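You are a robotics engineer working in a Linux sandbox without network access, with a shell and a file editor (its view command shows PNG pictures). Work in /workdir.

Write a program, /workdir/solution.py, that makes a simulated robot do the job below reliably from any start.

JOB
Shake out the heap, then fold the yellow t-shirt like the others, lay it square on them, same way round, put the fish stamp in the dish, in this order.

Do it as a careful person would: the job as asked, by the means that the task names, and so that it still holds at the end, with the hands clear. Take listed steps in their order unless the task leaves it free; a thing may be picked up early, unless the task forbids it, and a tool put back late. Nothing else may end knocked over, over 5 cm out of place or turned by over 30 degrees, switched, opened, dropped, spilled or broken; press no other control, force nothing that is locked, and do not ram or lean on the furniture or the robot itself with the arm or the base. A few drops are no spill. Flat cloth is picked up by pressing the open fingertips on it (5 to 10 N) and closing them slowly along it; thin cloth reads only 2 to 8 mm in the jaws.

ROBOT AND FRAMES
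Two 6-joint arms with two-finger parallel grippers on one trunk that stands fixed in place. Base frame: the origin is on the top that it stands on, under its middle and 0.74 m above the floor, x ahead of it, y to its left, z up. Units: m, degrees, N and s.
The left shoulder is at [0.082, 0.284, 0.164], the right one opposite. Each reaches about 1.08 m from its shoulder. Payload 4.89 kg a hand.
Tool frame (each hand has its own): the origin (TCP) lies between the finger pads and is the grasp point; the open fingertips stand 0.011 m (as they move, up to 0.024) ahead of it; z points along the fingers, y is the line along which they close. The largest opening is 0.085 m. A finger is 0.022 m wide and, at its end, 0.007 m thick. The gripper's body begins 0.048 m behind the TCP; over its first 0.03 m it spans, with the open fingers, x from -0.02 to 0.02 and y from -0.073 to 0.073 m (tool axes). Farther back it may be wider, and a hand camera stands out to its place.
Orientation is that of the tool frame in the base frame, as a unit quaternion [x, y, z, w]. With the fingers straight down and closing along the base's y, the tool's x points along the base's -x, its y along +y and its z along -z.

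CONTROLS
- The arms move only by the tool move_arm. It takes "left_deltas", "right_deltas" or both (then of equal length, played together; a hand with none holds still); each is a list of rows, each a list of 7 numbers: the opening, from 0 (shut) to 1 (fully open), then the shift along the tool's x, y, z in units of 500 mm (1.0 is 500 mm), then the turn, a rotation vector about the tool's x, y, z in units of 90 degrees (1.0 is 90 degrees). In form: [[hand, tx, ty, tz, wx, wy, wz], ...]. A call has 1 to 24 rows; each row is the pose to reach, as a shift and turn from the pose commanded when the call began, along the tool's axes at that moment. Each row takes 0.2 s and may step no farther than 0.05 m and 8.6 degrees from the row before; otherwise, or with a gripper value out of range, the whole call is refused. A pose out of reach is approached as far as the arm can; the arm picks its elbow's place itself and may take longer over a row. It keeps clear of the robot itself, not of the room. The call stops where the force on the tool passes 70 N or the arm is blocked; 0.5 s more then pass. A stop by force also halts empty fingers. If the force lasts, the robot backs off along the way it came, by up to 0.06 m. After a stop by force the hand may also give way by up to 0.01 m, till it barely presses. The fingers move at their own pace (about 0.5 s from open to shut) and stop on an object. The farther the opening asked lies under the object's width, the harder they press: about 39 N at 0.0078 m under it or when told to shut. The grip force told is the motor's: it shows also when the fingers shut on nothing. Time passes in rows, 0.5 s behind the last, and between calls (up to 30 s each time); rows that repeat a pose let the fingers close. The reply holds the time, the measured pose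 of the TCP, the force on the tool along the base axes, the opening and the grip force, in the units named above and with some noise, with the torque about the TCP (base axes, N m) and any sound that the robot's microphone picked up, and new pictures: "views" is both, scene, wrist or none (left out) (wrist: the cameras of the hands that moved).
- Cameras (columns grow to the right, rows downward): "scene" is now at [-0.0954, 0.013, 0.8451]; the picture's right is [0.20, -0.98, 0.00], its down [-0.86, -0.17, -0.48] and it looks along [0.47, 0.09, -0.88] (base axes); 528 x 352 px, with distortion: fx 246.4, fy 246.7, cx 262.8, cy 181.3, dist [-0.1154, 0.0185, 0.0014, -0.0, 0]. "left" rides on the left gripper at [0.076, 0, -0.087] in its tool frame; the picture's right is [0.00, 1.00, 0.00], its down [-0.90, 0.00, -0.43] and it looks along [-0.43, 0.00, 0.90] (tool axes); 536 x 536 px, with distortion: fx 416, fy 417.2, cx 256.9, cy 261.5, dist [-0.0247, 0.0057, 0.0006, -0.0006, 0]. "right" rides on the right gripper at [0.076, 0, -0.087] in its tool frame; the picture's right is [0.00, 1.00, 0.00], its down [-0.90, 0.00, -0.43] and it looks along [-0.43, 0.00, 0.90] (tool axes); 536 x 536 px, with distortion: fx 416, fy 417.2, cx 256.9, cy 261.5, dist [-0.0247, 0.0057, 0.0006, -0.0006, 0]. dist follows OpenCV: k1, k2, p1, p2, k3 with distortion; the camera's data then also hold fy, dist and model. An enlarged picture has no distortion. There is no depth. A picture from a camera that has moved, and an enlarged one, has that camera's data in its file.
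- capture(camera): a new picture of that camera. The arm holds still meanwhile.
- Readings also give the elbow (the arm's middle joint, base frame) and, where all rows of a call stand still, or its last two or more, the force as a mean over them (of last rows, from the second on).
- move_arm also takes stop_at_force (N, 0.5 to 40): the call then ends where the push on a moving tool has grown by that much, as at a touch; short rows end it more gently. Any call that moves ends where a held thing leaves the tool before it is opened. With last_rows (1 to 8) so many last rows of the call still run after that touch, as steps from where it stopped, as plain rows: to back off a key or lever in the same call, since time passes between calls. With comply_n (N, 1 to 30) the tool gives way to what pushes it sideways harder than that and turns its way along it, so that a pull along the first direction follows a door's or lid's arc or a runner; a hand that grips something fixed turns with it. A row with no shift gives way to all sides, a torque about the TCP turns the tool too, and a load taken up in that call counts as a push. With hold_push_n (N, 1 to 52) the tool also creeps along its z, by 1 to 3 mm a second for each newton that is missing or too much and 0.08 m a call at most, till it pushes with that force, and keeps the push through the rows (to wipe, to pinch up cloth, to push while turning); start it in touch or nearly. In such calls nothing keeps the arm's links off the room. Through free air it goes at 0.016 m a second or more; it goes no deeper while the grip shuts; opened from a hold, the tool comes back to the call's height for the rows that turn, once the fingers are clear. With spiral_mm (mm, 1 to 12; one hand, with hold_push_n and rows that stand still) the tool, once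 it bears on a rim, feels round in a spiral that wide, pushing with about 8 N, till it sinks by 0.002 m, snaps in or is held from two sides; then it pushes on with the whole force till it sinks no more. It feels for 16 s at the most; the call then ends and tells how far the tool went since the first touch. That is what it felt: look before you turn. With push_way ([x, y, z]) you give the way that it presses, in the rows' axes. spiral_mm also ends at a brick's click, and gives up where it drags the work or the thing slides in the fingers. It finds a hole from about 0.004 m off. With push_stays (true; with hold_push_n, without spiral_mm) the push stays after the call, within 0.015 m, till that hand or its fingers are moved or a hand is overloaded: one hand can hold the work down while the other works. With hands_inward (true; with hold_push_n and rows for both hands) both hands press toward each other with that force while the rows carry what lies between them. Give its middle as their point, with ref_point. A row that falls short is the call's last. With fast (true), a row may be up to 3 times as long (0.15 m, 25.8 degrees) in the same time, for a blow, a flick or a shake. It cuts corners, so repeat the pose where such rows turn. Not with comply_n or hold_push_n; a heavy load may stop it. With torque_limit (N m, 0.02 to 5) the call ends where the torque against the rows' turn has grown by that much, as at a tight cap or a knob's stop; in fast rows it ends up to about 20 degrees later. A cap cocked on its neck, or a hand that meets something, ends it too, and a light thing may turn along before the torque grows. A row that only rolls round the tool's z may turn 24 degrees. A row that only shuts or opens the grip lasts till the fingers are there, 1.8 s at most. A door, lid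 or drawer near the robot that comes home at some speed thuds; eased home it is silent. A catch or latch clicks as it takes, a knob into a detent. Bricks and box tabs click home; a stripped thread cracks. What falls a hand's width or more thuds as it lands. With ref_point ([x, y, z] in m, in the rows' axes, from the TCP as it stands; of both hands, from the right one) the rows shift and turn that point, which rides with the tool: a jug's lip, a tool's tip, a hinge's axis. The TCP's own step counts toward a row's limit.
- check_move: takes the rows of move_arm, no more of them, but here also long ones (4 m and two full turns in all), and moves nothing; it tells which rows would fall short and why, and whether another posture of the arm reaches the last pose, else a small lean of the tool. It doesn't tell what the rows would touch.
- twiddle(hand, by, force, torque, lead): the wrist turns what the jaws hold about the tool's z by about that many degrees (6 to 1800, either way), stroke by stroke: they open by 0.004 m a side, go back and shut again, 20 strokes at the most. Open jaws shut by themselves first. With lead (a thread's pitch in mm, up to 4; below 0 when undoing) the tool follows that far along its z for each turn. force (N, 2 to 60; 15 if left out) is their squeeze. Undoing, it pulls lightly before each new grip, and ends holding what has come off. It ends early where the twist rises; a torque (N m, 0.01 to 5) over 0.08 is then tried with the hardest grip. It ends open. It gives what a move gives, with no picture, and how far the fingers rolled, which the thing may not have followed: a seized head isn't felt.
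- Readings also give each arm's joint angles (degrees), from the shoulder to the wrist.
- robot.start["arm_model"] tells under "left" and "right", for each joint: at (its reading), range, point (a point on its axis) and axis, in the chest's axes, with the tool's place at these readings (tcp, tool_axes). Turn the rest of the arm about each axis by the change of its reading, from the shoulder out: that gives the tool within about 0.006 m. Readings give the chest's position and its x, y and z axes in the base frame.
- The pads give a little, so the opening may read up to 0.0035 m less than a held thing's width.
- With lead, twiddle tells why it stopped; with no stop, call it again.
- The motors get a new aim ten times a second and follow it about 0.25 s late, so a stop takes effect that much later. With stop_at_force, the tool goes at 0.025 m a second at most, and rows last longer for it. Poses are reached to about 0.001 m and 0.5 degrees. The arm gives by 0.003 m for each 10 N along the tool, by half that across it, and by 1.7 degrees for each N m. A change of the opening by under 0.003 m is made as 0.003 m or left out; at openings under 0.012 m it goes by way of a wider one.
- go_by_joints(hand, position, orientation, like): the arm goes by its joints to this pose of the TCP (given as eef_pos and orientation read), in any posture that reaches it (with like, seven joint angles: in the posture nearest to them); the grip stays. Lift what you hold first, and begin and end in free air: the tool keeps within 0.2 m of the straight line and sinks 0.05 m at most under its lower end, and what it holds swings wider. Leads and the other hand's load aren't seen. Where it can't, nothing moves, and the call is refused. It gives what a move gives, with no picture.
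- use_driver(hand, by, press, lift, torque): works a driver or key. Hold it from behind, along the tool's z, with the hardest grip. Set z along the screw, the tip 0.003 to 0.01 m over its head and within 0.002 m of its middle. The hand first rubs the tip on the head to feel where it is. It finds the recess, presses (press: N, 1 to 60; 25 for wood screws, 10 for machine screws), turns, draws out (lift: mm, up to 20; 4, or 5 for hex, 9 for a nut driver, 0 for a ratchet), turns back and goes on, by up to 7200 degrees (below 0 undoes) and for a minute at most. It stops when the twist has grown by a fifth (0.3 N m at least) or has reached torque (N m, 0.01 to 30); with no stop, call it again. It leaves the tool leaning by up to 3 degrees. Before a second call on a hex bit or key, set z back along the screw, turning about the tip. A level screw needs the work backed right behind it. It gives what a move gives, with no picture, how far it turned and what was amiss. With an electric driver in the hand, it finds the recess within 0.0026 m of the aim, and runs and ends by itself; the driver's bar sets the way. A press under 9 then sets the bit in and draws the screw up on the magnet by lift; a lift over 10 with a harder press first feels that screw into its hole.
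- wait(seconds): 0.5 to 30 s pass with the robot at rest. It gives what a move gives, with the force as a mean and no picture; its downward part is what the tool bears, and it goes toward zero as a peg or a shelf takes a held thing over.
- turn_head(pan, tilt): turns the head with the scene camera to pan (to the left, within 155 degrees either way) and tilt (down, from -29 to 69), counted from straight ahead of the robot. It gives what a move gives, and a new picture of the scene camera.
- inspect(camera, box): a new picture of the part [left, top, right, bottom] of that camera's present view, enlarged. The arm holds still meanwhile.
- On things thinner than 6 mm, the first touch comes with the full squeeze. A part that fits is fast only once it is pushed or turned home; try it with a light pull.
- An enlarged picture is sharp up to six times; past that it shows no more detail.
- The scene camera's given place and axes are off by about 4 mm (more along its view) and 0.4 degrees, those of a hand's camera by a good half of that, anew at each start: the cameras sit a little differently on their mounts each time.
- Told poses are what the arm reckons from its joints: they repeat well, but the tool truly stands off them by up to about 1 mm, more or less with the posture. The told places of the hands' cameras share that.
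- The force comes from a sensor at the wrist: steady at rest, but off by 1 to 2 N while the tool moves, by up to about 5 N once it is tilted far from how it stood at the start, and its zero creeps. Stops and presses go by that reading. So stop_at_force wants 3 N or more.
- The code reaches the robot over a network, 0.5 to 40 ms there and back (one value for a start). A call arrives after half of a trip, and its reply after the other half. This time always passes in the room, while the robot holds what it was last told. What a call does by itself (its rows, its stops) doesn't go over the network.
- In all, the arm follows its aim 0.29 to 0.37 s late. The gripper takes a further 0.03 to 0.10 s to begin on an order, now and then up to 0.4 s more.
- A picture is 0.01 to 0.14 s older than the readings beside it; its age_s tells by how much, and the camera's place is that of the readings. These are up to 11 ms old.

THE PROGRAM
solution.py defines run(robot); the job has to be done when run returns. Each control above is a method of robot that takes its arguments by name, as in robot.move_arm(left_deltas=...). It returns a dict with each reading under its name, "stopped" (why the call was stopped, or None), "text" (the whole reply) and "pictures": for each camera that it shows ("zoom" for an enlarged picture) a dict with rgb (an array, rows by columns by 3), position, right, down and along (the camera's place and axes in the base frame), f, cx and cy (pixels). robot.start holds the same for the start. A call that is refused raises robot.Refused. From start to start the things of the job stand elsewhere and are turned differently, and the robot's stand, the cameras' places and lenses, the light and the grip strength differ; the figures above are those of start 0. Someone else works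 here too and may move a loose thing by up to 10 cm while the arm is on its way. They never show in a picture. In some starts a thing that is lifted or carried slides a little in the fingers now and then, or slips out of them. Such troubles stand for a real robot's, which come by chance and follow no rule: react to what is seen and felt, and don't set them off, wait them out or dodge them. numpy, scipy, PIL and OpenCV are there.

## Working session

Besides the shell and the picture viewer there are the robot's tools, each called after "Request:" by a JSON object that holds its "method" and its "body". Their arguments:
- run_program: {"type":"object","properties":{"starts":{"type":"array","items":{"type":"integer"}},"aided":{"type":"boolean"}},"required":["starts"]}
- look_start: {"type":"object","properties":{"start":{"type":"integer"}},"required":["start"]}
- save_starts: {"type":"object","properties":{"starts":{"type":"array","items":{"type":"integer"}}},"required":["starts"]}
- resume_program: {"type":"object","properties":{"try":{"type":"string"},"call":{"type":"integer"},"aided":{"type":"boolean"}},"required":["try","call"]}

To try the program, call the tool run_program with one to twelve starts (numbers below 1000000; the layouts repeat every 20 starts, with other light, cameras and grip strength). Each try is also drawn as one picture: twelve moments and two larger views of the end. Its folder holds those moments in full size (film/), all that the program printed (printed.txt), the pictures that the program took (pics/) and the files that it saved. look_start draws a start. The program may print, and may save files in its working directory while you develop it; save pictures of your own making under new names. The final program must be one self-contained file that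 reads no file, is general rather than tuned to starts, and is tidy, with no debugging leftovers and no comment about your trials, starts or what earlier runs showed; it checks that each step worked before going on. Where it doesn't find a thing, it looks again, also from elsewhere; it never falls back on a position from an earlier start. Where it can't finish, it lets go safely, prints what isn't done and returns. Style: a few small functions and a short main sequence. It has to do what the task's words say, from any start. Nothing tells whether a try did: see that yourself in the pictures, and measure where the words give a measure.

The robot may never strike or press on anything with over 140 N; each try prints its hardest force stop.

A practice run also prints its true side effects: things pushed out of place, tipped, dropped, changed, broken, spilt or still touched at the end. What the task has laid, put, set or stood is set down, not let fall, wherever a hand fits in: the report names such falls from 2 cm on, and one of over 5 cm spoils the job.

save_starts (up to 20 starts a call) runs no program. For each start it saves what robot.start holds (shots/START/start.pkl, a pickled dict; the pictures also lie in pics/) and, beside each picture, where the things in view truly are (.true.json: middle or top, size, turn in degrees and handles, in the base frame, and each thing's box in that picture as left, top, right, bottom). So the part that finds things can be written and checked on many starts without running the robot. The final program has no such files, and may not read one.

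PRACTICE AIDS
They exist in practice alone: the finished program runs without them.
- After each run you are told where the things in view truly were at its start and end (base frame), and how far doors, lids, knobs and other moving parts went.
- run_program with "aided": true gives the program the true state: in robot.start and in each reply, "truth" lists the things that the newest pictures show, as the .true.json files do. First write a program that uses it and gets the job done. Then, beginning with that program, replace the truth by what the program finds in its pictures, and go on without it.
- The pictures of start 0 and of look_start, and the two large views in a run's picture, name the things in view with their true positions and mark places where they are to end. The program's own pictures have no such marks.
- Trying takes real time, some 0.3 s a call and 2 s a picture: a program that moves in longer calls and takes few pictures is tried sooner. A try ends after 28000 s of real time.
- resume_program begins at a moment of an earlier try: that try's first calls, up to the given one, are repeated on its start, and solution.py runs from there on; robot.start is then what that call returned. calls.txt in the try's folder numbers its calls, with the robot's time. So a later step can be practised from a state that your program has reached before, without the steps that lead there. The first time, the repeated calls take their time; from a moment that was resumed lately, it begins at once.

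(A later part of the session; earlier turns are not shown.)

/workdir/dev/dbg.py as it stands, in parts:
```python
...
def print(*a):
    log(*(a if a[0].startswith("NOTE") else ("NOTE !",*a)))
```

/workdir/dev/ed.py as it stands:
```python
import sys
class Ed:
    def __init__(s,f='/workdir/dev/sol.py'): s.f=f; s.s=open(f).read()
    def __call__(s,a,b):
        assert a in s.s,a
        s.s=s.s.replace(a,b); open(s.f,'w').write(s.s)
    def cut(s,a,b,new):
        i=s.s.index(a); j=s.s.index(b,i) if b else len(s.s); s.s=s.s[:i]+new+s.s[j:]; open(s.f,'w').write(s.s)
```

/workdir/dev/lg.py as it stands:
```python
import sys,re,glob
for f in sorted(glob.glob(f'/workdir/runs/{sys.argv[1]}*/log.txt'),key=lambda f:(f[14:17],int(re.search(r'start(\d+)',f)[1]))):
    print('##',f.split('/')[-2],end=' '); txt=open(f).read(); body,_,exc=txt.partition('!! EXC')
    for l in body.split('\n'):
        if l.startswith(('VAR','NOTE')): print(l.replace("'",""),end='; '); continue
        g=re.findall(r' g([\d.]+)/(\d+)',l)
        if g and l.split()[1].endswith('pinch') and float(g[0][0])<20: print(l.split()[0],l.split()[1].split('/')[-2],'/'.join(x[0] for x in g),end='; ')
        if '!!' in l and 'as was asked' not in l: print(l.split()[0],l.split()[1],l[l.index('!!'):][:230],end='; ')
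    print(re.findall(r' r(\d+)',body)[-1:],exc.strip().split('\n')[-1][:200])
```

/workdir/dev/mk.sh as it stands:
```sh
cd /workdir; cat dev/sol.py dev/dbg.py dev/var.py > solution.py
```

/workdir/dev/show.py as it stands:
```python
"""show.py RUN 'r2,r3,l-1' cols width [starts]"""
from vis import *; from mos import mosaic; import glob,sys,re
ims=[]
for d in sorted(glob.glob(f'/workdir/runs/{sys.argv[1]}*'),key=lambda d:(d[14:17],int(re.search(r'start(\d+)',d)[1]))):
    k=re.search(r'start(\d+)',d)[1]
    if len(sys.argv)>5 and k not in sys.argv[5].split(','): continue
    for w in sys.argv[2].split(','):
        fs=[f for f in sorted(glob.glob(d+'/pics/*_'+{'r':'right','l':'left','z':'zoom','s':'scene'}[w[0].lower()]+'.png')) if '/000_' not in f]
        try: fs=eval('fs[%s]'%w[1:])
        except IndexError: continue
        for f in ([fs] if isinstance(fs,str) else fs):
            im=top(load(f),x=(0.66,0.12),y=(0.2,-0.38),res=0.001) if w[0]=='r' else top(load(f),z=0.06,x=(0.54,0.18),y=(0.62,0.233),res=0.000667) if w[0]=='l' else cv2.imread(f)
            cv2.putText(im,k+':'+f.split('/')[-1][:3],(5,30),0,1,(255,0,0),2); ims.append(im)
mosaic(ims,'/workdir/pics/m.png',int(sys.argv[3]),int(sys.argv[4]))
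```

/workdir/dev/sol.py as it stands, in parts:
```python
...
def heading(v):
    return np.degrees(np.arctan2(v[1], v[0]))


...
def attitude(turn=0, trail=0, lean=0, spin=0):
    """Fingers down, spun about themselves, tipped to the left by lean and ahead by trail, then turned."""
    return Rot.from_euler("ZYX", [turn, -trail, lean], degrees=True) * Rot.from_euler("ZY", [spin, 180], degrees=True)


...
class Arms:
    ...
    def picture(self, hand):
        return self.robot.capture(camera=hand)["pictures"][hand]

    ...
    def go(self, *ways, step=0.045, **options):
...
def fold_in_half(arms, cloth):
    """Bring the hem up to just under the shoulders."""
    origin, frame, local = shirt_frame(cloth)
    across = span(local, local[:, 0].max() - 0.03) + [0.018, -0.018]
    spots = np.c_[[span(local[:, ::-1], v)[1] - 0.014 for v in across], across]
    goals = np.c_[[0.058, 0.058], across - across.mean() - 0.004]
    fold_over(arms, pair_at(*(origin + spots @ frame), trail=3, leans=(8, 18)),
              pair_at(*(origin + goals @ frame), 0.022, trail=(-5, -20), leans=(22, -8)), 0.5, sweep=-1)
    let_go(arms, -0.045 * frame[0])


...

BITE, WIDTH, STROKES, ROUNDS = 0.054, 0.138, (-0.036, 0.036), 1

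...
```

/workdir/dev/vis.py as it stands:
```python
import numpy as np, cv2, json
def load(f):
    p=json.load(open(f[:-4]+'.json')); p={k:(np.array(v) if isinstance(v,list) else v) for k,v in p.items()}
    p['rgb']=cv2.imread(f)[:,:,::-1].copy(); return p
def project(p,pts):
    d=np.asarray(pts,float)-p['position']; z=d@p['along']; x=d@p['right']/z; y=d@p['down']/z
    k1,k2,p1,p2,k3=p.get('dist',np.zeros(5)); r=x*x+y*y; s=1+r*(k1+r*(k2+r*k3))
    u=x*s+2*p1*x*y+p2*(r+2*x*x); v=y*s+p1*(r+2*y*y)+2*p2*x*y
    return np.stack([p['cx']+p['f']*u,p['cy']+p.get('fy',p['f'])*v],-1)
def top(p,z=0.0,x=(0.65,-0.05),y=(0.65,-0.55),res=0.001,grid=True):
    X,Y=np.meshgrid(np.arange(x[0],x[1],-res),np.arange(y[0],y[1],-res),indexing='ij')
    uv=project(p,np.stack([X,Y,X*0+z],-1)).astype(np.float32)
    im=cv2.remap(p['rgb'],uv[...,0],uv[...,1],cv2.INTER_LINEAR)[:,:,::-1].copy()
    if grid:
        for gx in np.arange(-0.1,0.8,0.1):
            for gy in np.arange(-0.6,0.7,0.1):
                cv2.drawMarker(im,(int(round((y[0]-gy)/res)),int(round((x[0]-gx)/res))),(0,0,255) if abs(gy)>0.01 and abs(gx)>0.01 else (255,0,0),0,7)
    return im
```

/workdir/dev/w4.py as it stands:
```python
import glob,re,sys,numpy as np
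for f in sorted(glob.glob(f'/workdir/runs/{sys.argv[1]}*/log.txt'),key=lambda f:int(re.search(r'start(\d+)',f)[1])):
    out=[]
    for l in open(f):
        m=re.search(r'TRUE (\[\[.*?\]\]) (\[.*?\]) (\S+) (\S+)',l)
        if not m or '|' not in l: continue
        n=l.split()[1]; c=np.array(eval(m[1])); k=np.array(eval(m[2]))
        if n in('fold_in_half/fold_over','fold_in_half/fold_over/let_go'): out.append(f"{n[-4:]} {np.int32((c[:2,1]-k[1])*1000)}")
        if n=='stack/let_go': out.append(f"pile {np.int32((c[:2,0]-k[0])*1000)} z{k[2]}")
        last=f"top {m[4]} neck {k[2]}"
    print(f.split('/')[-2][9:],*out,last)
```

```bash
cd /workdir; python3 dev/lg.py 025 | sed 's/ 6 spread.*fold_over \([0-9./]*\); NOTE/ \1/' | cut -c1-420; python3 dev/w4.py 025; python3 dev/show.py 025 'r6,l2,l3' 6 320
```

```text
## 025_start0 VAR 0 {BITE: 0.051, WIDTH: 0.138, STROKES: (0,)}; 5.2/4.0 [0.219 0.194 0.194 0.199]; 53 stack 6.8/5.9; NOTE lift 0.0065 0.0056; NOTE end 0.0059 0.0043; NOTE off [  4 -10  -8  -1]; ['1902'] 
## 025_start1 VAR 1 {BITE: 0.056, WIDTH: 0.138, STROKES: (-0.036, 0.036)}; 3.2/3.2 [0.228 0.187 0.189 0.192]; 55 stack 8.7/10.3; NOTE lift 0.008 0.0087; NOTE end 0.0076 0.0085; NOTE off [ 9 -5 -7 -3]; ['1892'] 
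## 025_start2 VAR 2 {BITE: 0.051, WIDTH: 0.148, STROKES: (-0.036, 0.036)}; 2.9/3.5 [0.221 0.186 0.198 0.198]; 52 stack 8.0/7.7; NOTE lift 0.0077 0.0067; NOTE end 0.0077 0.0067; NOTE off [ 2 -4 -6 11]; ['1752'] 
## 025_start3 VAR 3 {BITE: 0.056, WIDTH: 0.148, STROKES: (0,)}; 3.7/3.3 [0.222 0.188 0.196 0.197]; 52 stack 7.8/8.1; NOTE lift 0.0078 0.007; NOTE end 0.007 0.0067; NOTE off [  3 -11  -6  -4]; ['1844'] 
## 025_start4 VAR 4 {BITE: 0.051, WIDTH: 0.138, STROKES: (-0.036, 0.036)}; 4.8/3.8 [0.221 0.184 0.192 0.193]; 51 stack 7.0/7.7; NOTE lift 0.0064 0.0064; NOTE end 0.0064 0.0064; NOTE off [ 8 -5 -3  1]; ['1706'] 
## 025_start5 VAR 5 {BITE: 0.056, WIDTH: 0.138, STROKES: (-0.036, 0.036)}; 3.2/2.0 [0.23  0.2   0.2   0.202]; 49 stack 7.6/7.6; NOTE lift 0.0071 0.0064; NOTE end 0.0071 0.0048; NOTE off [ 7 -9 -4  5]; ['1775'] 
## 025_start6 VAR 6 {BITE: 0.051, WIDTH: 0.148, STROKES: (0,)}; 3.6/2.8 [0.223 0.2   0.192 0.206]; 55 stack 8.0/7.6; NOTE lift 0.0071 0.0071; NOTE end 0.0069 0.0064; NOTE off [ 3 -3 -8  9]; ['1904'] 
## 025_start7 VAR 7 {BITE: 0.056, WIDTH: 0.148, STROKES: (-0.036, 0.036)}; 4.8/4.5 [0.225 0.198 0.204 0.207]; 58 stack 8.8/7.7; NOTE lift 0.0072 0.0061; NOTE end 0.0072 0.0061; NOTE off [ 13 -12  -4   0]; ['1903'] 
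## 025_start8 VAR 8 {BITE: 0.051, WIDTH: 0.138, STROKES: (-0.036, 0.036)}; 3.2/3.2 [0.223 0.182 0.186 0.189]; 55 stack 8.7/8.7; NOTE lift 0.0075 0.0067; NOTE end 0.0075 0.0067; NOTE off [  2  -2 -10  -7]; ['1866'] 
## 025_start9 VAR 9 {BITE: 0.056, WIDTH: 0.138, STROKES: (0,)}; 4.3/2.4 [0.224 0.198 0.192 0.2  ]; 54 stack 7.9/7.7; NOTE lift 0.0072 0.0067; NOTE end 0.0072 0.0053; NOTE off [  6 -11  -4   3]; ['1910'] 
## 025_start10 VAR 10 {BITE: 0.051, WIDTH: 0.148, STROKES: (-0.036, 0.036)}; 4.7/3.6 [0.225 0.192 0.194 0.199]; 57 stack 8.3/7.9; NOTE lift 0.0076 0.0068; NOTE end 0.0072 0.0065; NOTE off [ 0 -8 -7  0]; ['1942'] 
## 025_start11 VAR 11 {BITE: 0.056, WIDTH: 0.148, STROKES: (-0.036, 0.036)}; 3.0/2.2 [0.224 0.185 0.186 0.19 ]; 49 stack 8.1/8.1; NOTE lift 0.0078 0.0081; NOTE end 0.007 0.007; NOTE off [ 8 -7 -3 -9]; ['1804'] 
0 over [26 24] pile [-15   9] z0.058 top 0.084 neck 0.057
1 over [38 38] pile [19 13] z0.067 top 0.101 neck 0.062
2 over [39 47] pile [25  1] z0.059 top 0.087 neck 0.057
3 over [37 53] pile [1 6] z0.071 top 0.084 neck 0.07
4 over [21 26] pile [-2 14] z0.058 top 0.085 neck 0.058
5 over [37 34] pile [12  6] z0.059 top 0.092 neck 0.058
6 over [40 43] pile [15 12] z0.062 top 0.093 neck 0.06
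7 over [39 47] pile [ 22 -17] z0.072 top 0.089 neck 0.062
8 over [26 36] pile [-2  1] z0.057 top 0.086 neck 0.057
9 over [44 48] pile [27 10] z0.058 top 0.083 neck 0.057
10 over [31 38] pile [ 9 13] z0.055 top 0.086 neck 0.055
11 over [45 37] pile [22 16] z0.056 top 0.083 neck 0.055
```

View /workdir/pics/m.png

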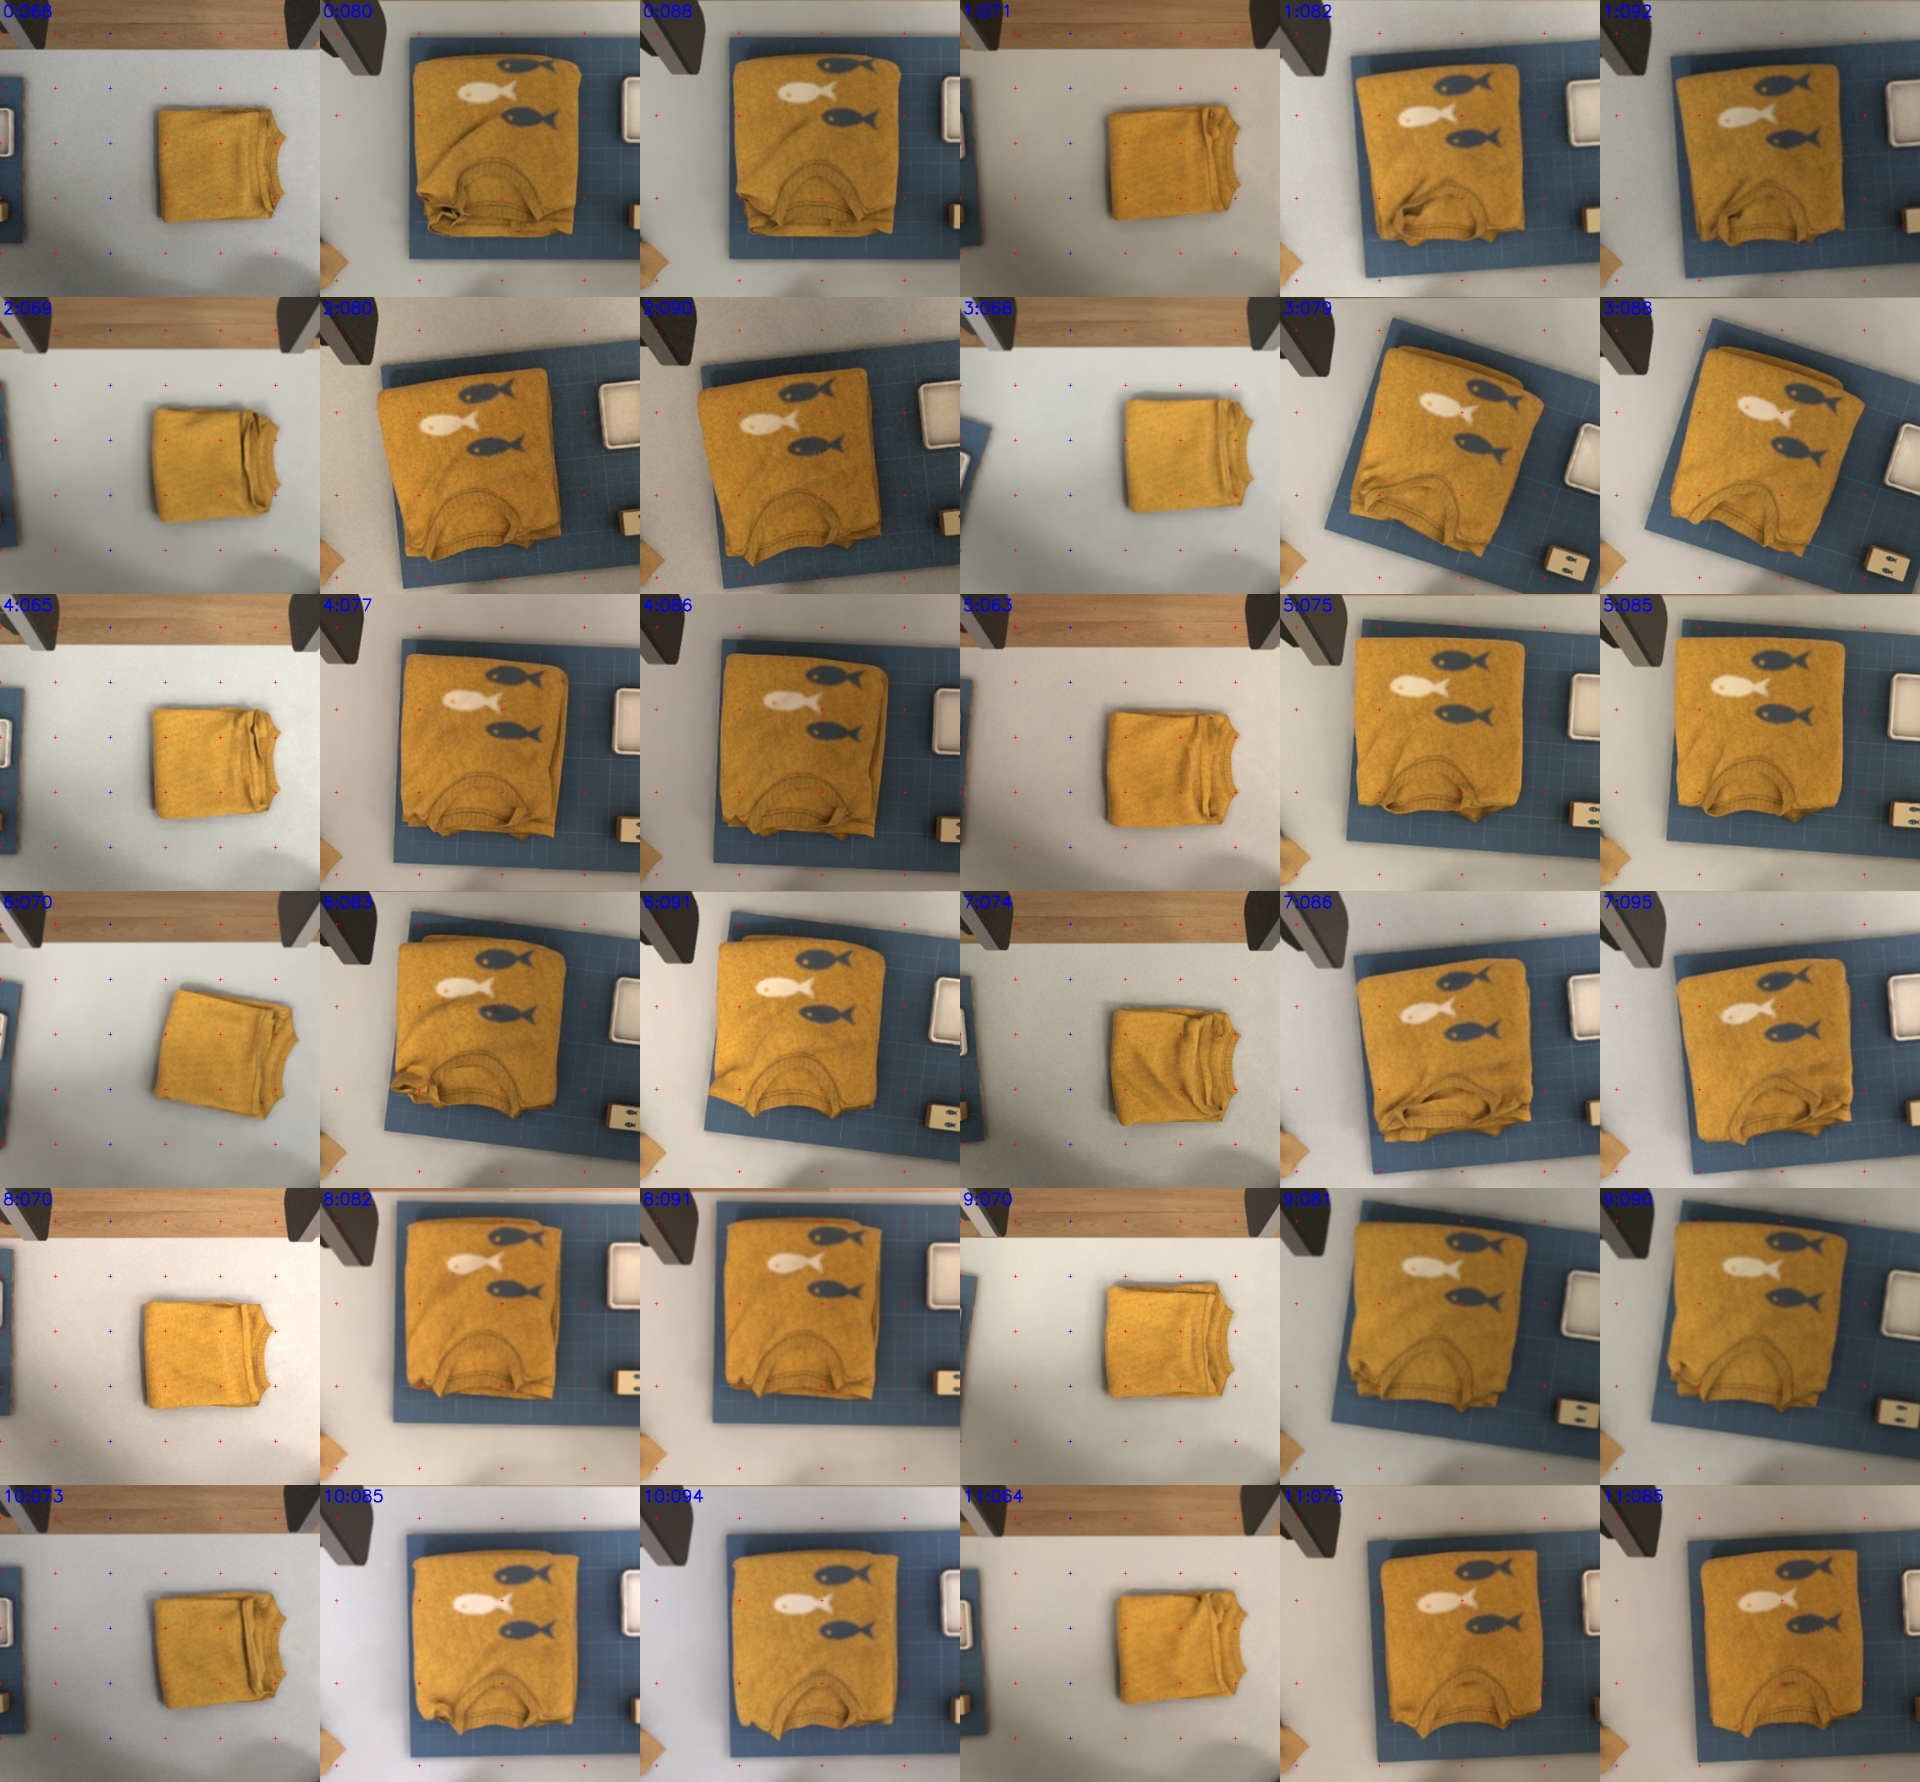

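```bash
cd /workdir; cp dev/sol.py dev/sol_025.py; cat dev/st.py; ls runs/025_start1/film; python3 - <<'E'
import cv2
im=cv2.imread('/workdir/runs/025_start1/film.png'); print(im.shape)
E
for k in 1 6 11; do grep -E 'smooth|stack/let_go' runs/025_start$k/log.txt | sed 's/TRUE.*\] \([0-9.]*\) \([0-9.]*\)/top \2/' | awk '{print $1,$2,$5,$6,$7,$8,$9,$10,$NF}'; done
```

```text
"""height map from two pictures"""
from vis import *; import sys,glob
from scipy import ndimage as N
def height(a,b,c,z0,z1,half=0.15):
    A,B=load(a),load(b); zs=np.arange(z0,z1,0.001); S=[]; kw=dict(x=(c[0]+half,c[0]-half),y=(c[1]+half,c[1]-half),res=0.001,grid=False); C=[]
    for z in zs:
        ims=[top(p,z,**kw) for p in (A,B)]; C.append(ims[0])
        g=[np.log(im.astype(np.float32).sum(2)+20) for im in ims]; g=[cv2.GaussianBlur(x,(0,0),0.7)-cv2.GaussianBlur(x,(0,0),3) for x in g]
        f=lambda x:cv2.GaussianBlur(x,(0,0),3)
        S.append(cv2.GaussianBlur(f(g[0]*g[1])/np.sqrt(f(g[0]**2)*f(g[1]**2)+1e-10),(0,0),3))
    k=N.median_filter(np.argmax(S,0),7); col=np.take_along_axis(np.array(C),k[None,...,None],0)[0]
    return zs[k],col
def draw(H,col,base):
    im=cv2.applyColorMap(np.uint8(np.clip((H-base)/0.05,0,1)*255),cv2.COLORMAP_TURBO)
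    w=np.log((col[...,1]+4.)/(col[...,0]+4.))>0.45; im[~N.binary_fill_holes(w)]=0
    im=cv2.resize(im,None,fx=1.5,fy=1.5); 
    for i in range(30,300,30):
        for j in range(30,300,30): cv2.putText(im,'%d'%round((H[i,j]-base)*1e3),(int(j*1.5)-8,int(i*1.5)+4),0,0.4,(0,0,0),1)
    return np.vstack([cv2.resize(col,None,fx=1.5,fy=1.5),im])
if __name__=='__main__':
    d='/workdir/runs/'+sys.argv[1]; R=sorted(glob.glob(d+'/pics/*_right.png')); L=sorted(glob.glob(d+'/pics/*_left.png'))
    out=[draw(*height(R[-2],R[-1],(0.36,-0.19),-0.004,0.06),0),draw(*height(L[-5],L[-4],(0.37,0.41),0.005,0.11),0.051),draw(*height(L[-2],L[-1],(0.37,0.41),0.005,0.11),0.051)]
    cv2.imwrite('/workdir/pics/m.png',np.hstack([o[:900] for o in out]))
00_0s.png
01_14s.png
02_31s.png
03_44s.png
04_57s.png
05_66s.png
06_92s.png
07_111s.png
08_128s.png
09_143s.png
10_169s.png
11_181s.png
(1000, 1280, 3)
59 stack/let_go |[0.2901, 0.4911, 0.1644] F[1.2, 0.4, -2.1] 0.107
62 smooth |[0.2488, 0.3797, 0.1305] F[0.1, -0.2, -2.0] 0.107
63 smooth |[0.2436, 0.4531, 0.1298] F[0.5, 0.1, -1.8] 0.104
64 smooth |[0.3507, 0.4251, 0.1326] F[0.1, 0.4, -1.4] 0.101
65 smooth |[0.3856, 0.4282, 0.1327] F[-0.2, -0.1, -1.2] 0.101
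66 smooth |[0.4208, 0.4311, 0.1329] F[0.0, 0.1, -1.4] 0.101
67 smooth |[0.4527, 0.4339, 0.132] F[0.1, 0.4, -1.3] 0.101
59 stack/let_go |[0.3281, 0.5098, 0.1661] F[-0.7, -0.8, -1.1] 0.102
62 smooth |[0.274, 0.4406, 0.1326] F[-1.1, 0.5, -1.1] 0.093
63 smooth |[0.3798, 0.429, 0.1348] F[-0.3, 0.0, -0.1] 0.093
64 smooth |[0.4151, 0.4253, 0.1346] F[-0.5, 0.2, 0.1] 0.093
65 smooth |[0.4498, 0.4217, 0.1343] F[-0.5, -0.5, -0.5] 0.093
66 smooth |[0.4819, 0.4183, 0.1345] F[-0.5, -0.7, 0.0] 0.093
53 stack/let_go |[0.2898, 0.4774, 0.1627] F[-2.1, -0.7, -0.2] 0.088
56 smooth |[0.2481, 0.3619, 0.1285] F[-2.0, -0.4, 1.1] 0.088
57 smooth |[0.2441, 0.435, 0.1279] F[-1.3, 0.3, 0.3] 0.086
58 smooth |[0.3499, 0.4067, 0.1315] F[-0.6, -0.3, -0.2] 0.086
59 smooth |[0.3851, 0.4097, 0.132] F[-1.2, 0.2, -0.6] 0.083
60 smooth |[0.4201, 0.4122, 0.1317] F[-0.8, 0.0, -0.2] 0.083
61 smooth |[0.4516, 0.4143, 0.1318] F[-1.1, 0.2, -0.5] 0.083
```

View /workdir/runs/025_start1/film.png

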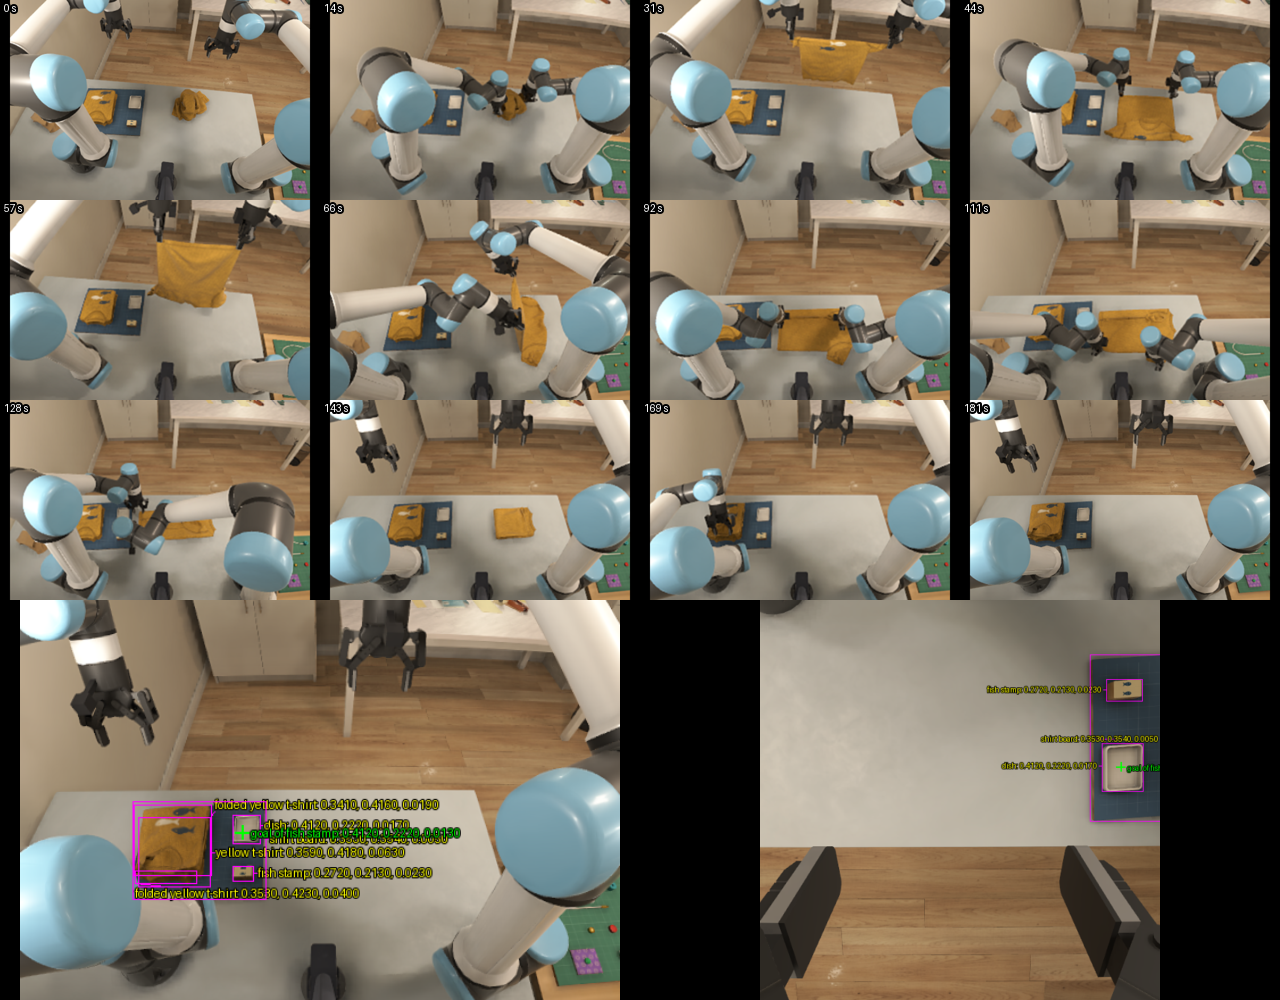

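```bash
cd /workdir/dev; python3 - <<'E'
from ed import *
rep=Ed()
rep("[[0.058, 0.058], across","[[0.06, 0.06], across")
rep("= 0.054, 0.138, (-0.036, 0.036), 1","= 0.055, 0.148, (-0.036, 0.036), 1")
E
cat > var.py <<'E'
def stereo(arms):
    for y in (0.36,0.45):
        w={"left":([0.38,y,0.3],attitude(trail=-18),1)}; arms.go(w,w); arms.picture("left")
first_smooth=smooth
def vary(v):
    def second(arms,pile):
        first_smooth(arms,pile); stereo(arms); end,frame=pile
        def way(near, side, z):
            return {"left": ([*(end + [-near, side] @ frame), z], attitude(heading(frame[0]), -20), 0.75)}
        for s in (-1,1):
            if v%2:
                arms.go(*[way(n,s*o,z) for n,o,z in ((0.13,0.03,0.11),(0.14,0.03,0.072),(0.17,0.035,0.068),(0.2,0.04,0.065),(0.23,0.045,0.064),(0.23,0.045,0.11))])
            else:
                for n in (0.195,0.16,0.12,0.08,0.04): arms.go(*[way(n,s*0.04,z) for z in (0.11,0.07,0.063,0.063,0.11,0.11)])
        stereo(arms)
    return {"smooth":second}
E
sh mk.sh
```

```text
(no output)
```

Request:
{"method": "run_program", "body": {"starts": [12,13,14,15,16,17,18,19,0,1,5,6], "aided": true}}

```text
start 12: the program ran to its end; ended at 233 s after 100 calls; force stops 0; side effects: none; picture: runs/026_start12/film.png
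truly, at the start (base frame, m): yellow t-shirt middle [0.433, -0.096, 0.032], its own corners (two of the hem, then the upper outer ends) [[0.354, -0.1, 0.001], [0.426, -0.091, 0.001], [0.482, -0.194, 0.001], [0.378, -0.019, 0.001]], the middle of its top edge [0.517, -0.118, 0.005], 21% lying open; fish stamp middle [0.305, 0.204, 0.023], turned 100.0 degrees; dish top [0.443, 0.227, 0.013], turned 100.0 degrees; dish middle [0.443, 0.227, 0.017], turned 100.0 degrees; folded yellow t-shirt middle [0.364, 0.421, 0.04], turned 101.0 degrees; shirt board middle [0.371, 0.352, 0.005], turned 100.0 degrees; folded yellow t-shirt middle [0.354, 0.409, 0.019], turned 98.0 degrees
truly, at the end (base frame, m): yellow t-shirt middle [0.377, 0.418, 0.062], its own corners (two of the hem, then the upper outer ends) [[0.289, 0.37, 0.061], [0.277, 0.441, 0.064], [0.339, 0.468, 0.063], [0.351, 0.432, 0.062]], the middle of its top edge [0.279, 0.413, 0.058], 27% lying open; fish stamp middle [0.447, 0.23, 0.027], turned -170.0 degrees; dish top [0.443, 0.227, 0.013], turned 100.0 degrees; dish middle [0.443, 0.227, 0.017], turned 100.0 degrees; shirt board middle [0.371, 0.352, 0.005], turned 100.0 degrees; folded yellow t-shirt middle [0.364, 0.421, 0.04], turned 101.0 degrees; folded yellow t-shirt middle [0.354, 0.409, 0.019], turned 98.0 degrees

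start 13: the program ran to its end; ended at 201 s after 88 calls; force stops 0; side effects: none; picture: runs/026_start13/film.png
truly, at the start (base frame, m): yellow t-shirt middle [0.433, -0.096, 0.032], its own corners (two of the hem, then the upper outer ends) [[0.354, -0.1, 0.001], [0.426, -0.091, 0.001], [0.482, -0.194, 0.001], [0.378, -0.019, 0.001]], the middle of its top edge [0.517, -0.118, 0.005], 21% lying open; fish stamp middle [0.265, 0.221, 0.023], turned 87.0 degrees; dish top [0.404, 0.213, 0.013], turned 87.0 degrees; folded yellow t-shirt middle [0.372, 0.42, 0.04], turned 88.0 degrees; dish middle [0.404, 0.213, 0.017], turned 87.0 degrees; folded yellow t-shirt middle [0.362, 0.419, 0.019], turned 85.0 degrees; shirt board middle [0.363, 0.35, 0.005], turned 87.0 degrees
truly, at the end (base frame, m): yellow t-shirt middle [0.369, 0.417, 0.063], its own corners (two of the hem, then the upper outer ends) [[0.288, 0.394, 0.058], [0.285, 0.443, 0.06], [0.359, 0.453, 0.061], [0.362, 0.395, 0.062]], the middle of its top edge [0.276, 0.434, 0.058], 27% lying open; fish stamp middle [0.405, 0.212, 0.027], turned 176.0 degrees; dish top [0.404, 0.213, 0.013], turned 87.0 degrees; dish middle [0.404, 0.213, 0.017], turned 87.0 degrees; shirt board middle [0.363, 0.35, 0.005], turned 87.0 degrees; folded yellow t-shirt middle [0.372, 0.42, 0.04], turned 88.0 degrees; folded yellow t-shirt middle [0.362, 0.419, 0.019], turned 85.0 degrees

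start 14: the program ran to its end; ended at 244 s after 102 calls; force stops 0; side effects: none; picture: runs/026_start14/film.png
truly, at the start (base frame, m): yellow t-shirt middle [0.433, -0.096, 0.032], its own corners (two of the hem, then the upper outer ends) [[0.354, -0.1, 0.001], [0.426, -0.091, 0.001], [0.482, -0.194, 0.001], [0.378, -0.019, 0.001]], the middle of its top edge [0.517, -0.118, 0.005], 21% lying open; fish stamp middle [0.221, 0.22, 0.023], turned 83.0 degrees; dish top [0.36, 0.204, 0.013], turned 83.0 degrees; folded yellow t-shirt middle [0.339, 0.412, 0.04], turned 85.0 degrees; dish middle [0.36, 0.204, 0.017], turned 83.0 degrees; shirt board middle [0.326, 0.343, 0.005], turned 83.0 degrees; folded yellow t-shirt middle [0.329, 0.414, 0.019], turned 82.0 degrees
truly, at the end (base frame, m): yellow t-shirt middle [0.352, 0.402, 0.062], its own corners (two of the hem, then the upper outer ends) [[0.257, 0.384, 0.06], [0.262, 0.429, 0.06], [0.347, 0.446, 0.062], [0.358, 0.386, 0.064]], the middle of its top edge [0.252, 0.411, 0.074], 26% lying open; fish stamp middle [0.36, 0.201, 0.027], turned 173.0 degrees; dish top [0.36, 0.204, 0.013], turned 83.0 degrees; dish middle [0.36, 0.204, 0.017], turned 83.0 degrees; shirt board middle [0.326, 0.343, 0.005], turned 83.0 degrees; folded yellow t-shirt middle [0.339, 0.412, 0.04], turned 85.0 degrees; folded yellow t-shirt middle [0.329, 0.414, 0.019], turned 82.0 degrees

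start 15: the program ran to its end; ended at 216 s after 92 calls; force stops 0; side effects: none; picture: runs/026_start15/film.png
truly, at the start (base frame, m): yellow t-shirt middle [0.433, -0.096, 0.032], its own corners (two of the hem, then the upper outer ends) [[0.354, -0.1, 0.001], [0.426, -0.091, 0.001], [0.482, -0.194, 0.001], [0.378, -0.019, 0.001]], the middle of its top edge [0.517, -0.118, 0.005], 21% lying open; fish stamp middle [0.284, 0.228, 0.023], turned 96.0 degrees; dish top [0.423, 0.242, 0.013], turned 96.0 degrees; dish middle [0.423, 0.242, 0.017], turned 96.0 degrees; folded yellow t-shirt middle [0.357, 0.441, 0.04], turned 97.0 degrees; shirt board middle [0.36, 0.371, 0.005], turned 96.0 degrees; folded yellow t-shirt middle [0.346, 0.431, 0.019], turned 95.0 degrees
truly, at the end (base frame, m): yellow t-shirt middle [0.359, 0.438, 0.063], its own corners (two of the hem, then the upper outer ends) [[0.281, 0.395, 0.065], [0.263, 0.454, 0.063], [0.341, 0.484, 0.068], [0.354, 0.436, 0.056]], the middle of its top edge [0.252, 0.428, 0.054], 28% lying open; fish stamp middle [0.425, 0.245, 0.027], turned -175.0 degrees; dish top [0.423, 0.242, 0.013], turned 96.0 degrees; dish middle [0.423, 0.242, 0.017], turned 96.0 degrees; shirt board middle [0.36, 0.371, 0.005], turned 96.0 degrees; folded yellow t-shirt middle [0.357, 0.441, 0.04], turned 97.0 degrees; folded yellow t-shirt middle [0.346, 0.431, 0.019], turned 95.0 degrees

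start 16: the program ran to its end; ended at 226 s after 99 calls; force stops 0; side effects: none; picture: runs/026_start16/film.png
truly, at the start (base frame, m): yellow t-shirt middle [0.427, -0.114, 0.032], its own corners (two of the hem, then the upper outer ends) [[0.506, -0.11, 0.001], [0.434, -0.119, 0.001], [0.378, -0.016, 0.001], [0.482, -0.191, 0.001]], the middle of its top edge [0.343, -0.092, 0.005], 20% lying open; fish stamp middle [0.26, 0.244, 0.023], turned 86.0 degrees; dish top [0.4, 0.234, 0.013], turned 86.0 degrees; dish middle [0.4, 0.234, 0.017], turned 86.0 degrees; shirt board middle [0.36, 0.372, 0.005], turned 86.0 degrees; folded yellow t-shirt middle [0.37, 0.442, 0.04], turned 87.0 degrees
truly, at the end (base frame, m): yellow t-shirt middle [0.38, 0.438, 0.062], its own corners (two of the hem, then the upper outer ends) [[0.295, 0.399, 0.065], [0.287, 0.475, 0.058], [0.367, 0.477, 0.071], [0.371, 0.447, 0.059]], the middle of its top edge [0.269, 0.441, 0.052], 29% lying open; fish stamp middle [0.401, 0.235, 0.027], turned 175.0 degrees; dish top [0.4, 0.234, 0.013], turned 86.0 degrees; dish middle [0.4, 0.234, 0.017], turned 86.0 degrees; shirt board middle [0.36, 0.372, 0.005], turned 86.0 degrees; folded yellow t-shirt middle [0.37, 0.442, 0.04], turned 87.0 degrees; folded yellow t-shirt middle [0.36, 0.441, 0.019], turned 85.0 degrees

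start 17: the program ran to its end; ended at 201 s after 90 calls; force stops 0; side effects: none; picture: runs/026_start17/film.png
truly, at the start (base frame, m): yellow t-shirt middle [0.427, -0.114, 0.032], its own corners (two of the hem, then the upper outer ends) [[0.506, -0.11, 0.001], [0.434, -0.119, 0.001], [0.378, -0.016, 0.001], [0.482, -0.191, 0.001]], the middle of its top edge [0.343, -0.092, 0.005], 20% lying open; fish stamp middle [0.237, 0.259, 0.023], turned 79.0 degrees; dish top [0.375, 0.232, 0.013], turned 79.0 degrees; dish middle [0.375, 0.232, 0.017], turned 79.0 degrees; folded yellow t-shirt middle [0.37, 0.442, 0.04], turned 80.0 degrees; shirt board middle [0.351, 0.374, 0.005], turned 79.0 degrees
truly, at the end (base frame, m): yellow t-shirt middle [0.382, 0.408, 0.063], its own corners (two of the hem, then the upper outer ends) [[0.298, 0.399, 0.059], [0.321, 0.462, 0.06], [0.362, 0.471, 0.063], [0.356, 0.428, 0.056]], the middle of its top edge [0.274, 0.444, 0.052], 30% lying open; fish stamp middle [0.383, 0.211, 0.027], turned 167.0 degrees; dish top [0.378, 0.208, 0.013], turned 78.0 degrees; dish middle [0.378, 0.208, 0.017], turned 78.0 degrees; shirt board middle [0.359, 0.346, 0.005], turned 77.0 degrees; folded yellow t-shirt middle [0.379, 0.416, 0.04], turned 79.0 degrees; folded yellow t-shirt middle [0.369, 0.417, 0.019], turned 76.0 degrees

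start 18: the program ran to its end; ended at 225 s after 97 calls; force stops 0; side effects: none; picture: runs/026_start18/film.png
truly, at the start (base frame, m): yellow t-shirt middle [0.427, -0.114, 0.032], its own corners (two of the hem, then the upper outer ends) [[0.506, -0.11, 0.001], [0.434, -0.119, 0.001], [0.378, -0.016, 0.001], [0.482, -0.191, 0.001]], the middle of its top edge [0.343, -0.092, 0.005], 20% lying open; fish stamp middle [0.211, 0.255, 0.023], turned 76.0 degrees; dish top [0.347, 0.221, 0.013], turned 76.0 degrees; dish middle [0.347, 0.221, 0.017], turned 76.0 degrees; folded yellow t-shirt middle [0.353, 0.43, 0.04], turned 77.0 degrees; shirt board middle [0.331, 0.364, 0.005], turned 76.0 degrees; folded yellow t-shirt middle [0.344, 0.431, 0.019], turned 74.0 degrees
truly, at the end (base frame, m): yellow t-shirt middle [0.36, 0.42, 0.062], its own corners (two of the hem, then the upper outer ends) [[0.279, 0.413, 0.065], [0.272, 0.485, 0.061], [0.338, 0.478, 0.062], [0.35, 0.438, 0.057]], the middle of its top edge [0.258, 0.465, 0.056], 28% lying open; fish stamp middle [0.347, 0.219, 0.027], turned 166.0 degrees; dish top [0.347, 0.221, 0.013], turned 76.0 degrees; dish middle [0.347, 0.221, 0.017], turned 76.0 degrees; shirt board middle [0.331, 0.364, 0.005], turned 76.0 degrees; folded yellow t-shirt middle [0.353, 0.43, 0.04], turned 77.0 degrees; folded yellow t-shirt middle [0.344, 0.431, 0.019], turned 74.0 degrees

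start 19: the program ran to its end; ended at 192 s after 86 calls; force stops 0; side effects: none; picture: runs/026_start19/film.png
truly, at the start (base frame, m): yellow t-shirt middle [0.433, -0.096, 0.032], its own corners (two of the hem, then the upper outer ends) [[0.354, -0.1, 0.001], [0.426, -0.091, 0.001], [0.482, -0.194, 0.001], [0.378, -0.019, 0.001]], the middle of its top edge [0.517, -0.118, 0.005], 21% lying open; fish stamp middle [0.276, 0.198, 0.023], turned 98.0 degrees; dish top [0.414, 0.218, 0.013], turned 98.0 degrees; dish middle [0.414, 0.218, 0.017], turned 98.0 degrees; folded yellow t-shirt middle [0.341, 0.414, 0.04], turned 99.0 degrees; folded yellow t-shirt middle [0.33, 0.402, 0.019], turned 97.0 degrees; shirt board middle [0.346, 0.344, 0.005], turned 98.0 degrees
truly, at the end (base frame, m): yellow t-shirt middle [0.345, 0.406, 0.062], its own corners (two of the hem, then the upper outer ends) [[0.255, 0.354, 0.06], [0.251, 0.423, 0.061], [0.346, 0.421, 0.069], [0.341, 0.413, 0.059]], the middle of its top edge [0.239, 0.403, 0.057], 28% lying open; fish stamp middle [0.413, 0.22, 0.027], turned -172.0 degrees; dish top [0.414, 0.218, 0.013], turned 98.0 degrees; dish middle [0.414, 0.218, 0.017], turned 98.0 degrees; shirt board middle [0.346, 0.344, 0.005], turned 98.0 degrees; folded yellow t-shirt middle [0.341, 0.414, 0.04], turned 99.0 degrees; folded yellow t-shirt middle [0.33, 0.402, 0.019], turned 97.0 degrees

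start 0: the program ran to its end; ended at 230 s after 101 calls; force stops 0; side effects: none; picture: runs/026_start0/film.png
truly, at the start (base frame, m): yellow t-shirt middle [0.433, -0.096, 0.032], its own corners (two of the hem, then the upper outer ends) [[0.354, -0.1, 0.001], [0.426, -0.091, 0.001], [0.482, -0.194, 0.001], [0.378, -0.019, 0.001]], the middle of its top edge [0.517, -0.118, 0.005], 21% lying open; fish stamp middle [0.276, 0.21, 0.023], turned 90.0 degrees; dish top [0.416, 0.21, 0.013], turned 90.0 degrees; folded yellow t-shirt middle [0.371, 0.415, 0.04], turned 91.0 degrees; folded yellow t-shirt middle [0.361, 0.411, 0.019], turned 89.0 degrees; dish middle [0.416, 0.21, 0.017], turned 90.0 degrees; shirt board middle [0.366, 0.345, 0.005], turned 90.0 degrees
truly, at the end (base frame, m): yellow t-shirt middle [0.374, 0.403, 0.062], its own corners (two of the hem, then the upper outer ends) [[0.287, 0.361, 0.067], [0.278, 0.441, 0.064], [0.376, 0.395, 0.067], [0.356, 0.426, 0.063]], the middle of its top edge [0.273, 0.408, 0.059], 26% lying open; fish stamp middle [0.418, 0.209, 0.027], turned 180.0 degrees; dish top [0.416, 0.21, 0.013], turned 90.0 degrees; dish middle [0.416, 0.21, 0.017], turned 90.0 degrees; shirt board middle [0.366, 0.345, 0.005], turned 90.0 degrees; folded yellow t-shirt middle [0.371, 0.415, 0.04], turned 91.0 degrees; folded yellow t-shirt middle [0.361, 0.411, 0.019], turned 89.0 degrees

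start 1: the program ran to its end; ended at 213 s after 92 calls; force stops 0; side effects: none; picture: runs/026_start1/film.png
truly, at the start (base frame, m): yellow t-shirt middle [0.433, -0.096, 0.032], its own corners (two of the hem, then the upper outer ends) [[0.354, -0.1, 0.001], [0.426, -0.091, 0.001], [0.482, -0.194, 0.001], [0.378, -0.019, 0.001]], the middle of its top edge [0.517, -0.118, 0.005], 21% lying open; fish stamp middle [0.272, 0.213, 0.023], turned 94.0 degrees; dish top [0.412, 0.222, 0.013], turned 94.0 degrees; dish middle [0.412, 0.222, 0.017], turned 94.0 degrees; folded yellow t-shirt middle [0.353, 0.423, 0.04], turned 95.0 degrees; shirt board middle [0.353, 0.354, 0.005], turned 94.0 degrees; folded yellow t-shirt middle [0.341, 0.416, 0.019], turned 93.0 degrees
truly, at the end (base frame, m): yellow t-shirt middle [0.362, 0.418, 0.063], its own corners (two of the hem, then the upper outer ends) [[0.275, 0.391, 0.059], [0.269, 0.435, 0.061], [0.35, 0.445, 0.062], [0.366, 0.395, 0.063]], the middle of its top edge [0.259, 0.416, 0.062], 27% lying open; fish stamp middle [0.412, 0.228, 0.027], turned -176.0 degrees; dish top [0.412, 0.223, 0.013], turned 94.0 degrees; dish middle [0.412, 0.223, 0.017], turned 94.0 degrees; shirt board middle [0.353, 0.354, 0.005], turned 94.0 degrees; folded yellow t-shirt middle [0.353, 0.423, 0.04], turned 95.0 degrees; folded yellow t-shirt middle [0.341, 0.416, 0.019], turned 93.0 degrees

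start 5: the program ran to its end; ended at 208 s after 89 calls; force stops 0; side effects: none; picture: runs/026_start5/film.png
truly, at the start (base frame, m): yellow t-shirt middle [0.433, -0.096, 0.032], its own corners (two of the hem, then the upper outer ends) [[0.354, -0.1, 0.001], [0.426, -0.091, 0.001], [0.482, -0.194, 0.001], [0.378, -0.019, 0.001]], the middle of its top edge [0.517, -0.118, 0.005], 21% lying open; fish stamp middle [0.272, 0.241, 0.023], turned 86.0 degrees; dish top [0.412, 0.231, 0.013], turned 86.0 degrees; folded yellow t-shirt middle [0.381, 0.438, 0.04], turned 87.0 degrees; folded yellow t-shirt middle [0.371, 0.438, 0.019], turned 85.0 degrees; shirt board middle [0.371, 0.369, 0.005], turned 86.0 degrees; dish middle [0.412, 0.231, 0.017], turned 86.0 degrees
truly, at the end (base frame, m): yellow t-shirt middle [0.391, 0.429, 0.062], its own corners (two of the hem, then the upper outer ends) [[0.298, 0.398, 0.06], [0.317, 0.454, 0.057], [0.376, 0.487, 0.062], [0.365, 0.466, 0.059]], the middle of its top edge [0.286, 0.445, 0.054], 27% lying open; fish stamp middle [0.413, 0.228, 0.027], turned 175.0 degrees; dish top [0.412, 0.231, 0.013], turned 86.0 degrees; dish middle [0.412, 0.231, 0.017], turned 86.0 degrees; shirt board middle [0.371, 0.369, 0.005], turned 86.0 degrees; folded yellow t-shirt middle [0.381, 0.438, 0.04], turned 87.0 degrees; folded yellow t-shirt middle [0.371, 0.438, 0.019], turned 85.0 degrees

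start 6: the program ran to its end; ended at 224 s after 97 calls; force stops 0; side effects: none; picture: runs/026_start6/film.png
truly, at the start (base frame, m): yellow t-shirt middle [0.427, -0.114, 0.032], its own corners (two of the hem, then the upper outer ends) [[0.506, -0.11, 0.001], [0.434, -0.119, 0.001], [0.378, -0.016, 0.001], [0.482, -0.191, 0.001]], the middle of its top edge [0.343, -0.092, 0.005], 20% lying open; fish stamp middle [0.261, 0.236, 0.023], turned 83.0 degrees; dish top [0.4, 0.219, 0.013], turned 83.0 degrees; dish middle [0.4, 0.219, 0.017], turned 83.0 degrees; shirt board middle [0.367, 0.359, 0.005], turned 83.0 degrees; folded yellow t-shirt middle [0.381, 0.427, 0.04], turned 84.0 degrees
truly, at the end (base frame, m): yellow t-shirt middle [0.387, 0.421, 0.061], its own corners (two of the hem, then the upper outer ends) [[0.306, 0.403, 0.061], [0.287, 0.482, 0.06], [0.361, 0.421, 0.068], [0.394, 0.423, 0.059]], the middle of its top edge [0.276, 0.428, 0.061], 29% lying open; fish stamp middle [0.4, 0.221, 0.027], turned 173.0 degrees; dish top [0.4, 0.219, 0.013], turned 83.0 degrees; dish middle [0.4, 0.219, 0.017], turned 83.0 degrees; shirt board middle [0.367, 0.359, 0.005], turned 83.0 degrees; folded yellow t-shirt middle [0.381, 0.427, 0.04], turned 84.0 degrees; folded yellow t-shirt middle [0.371, 0.43, 0.019], turned 81.0 degrees
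```

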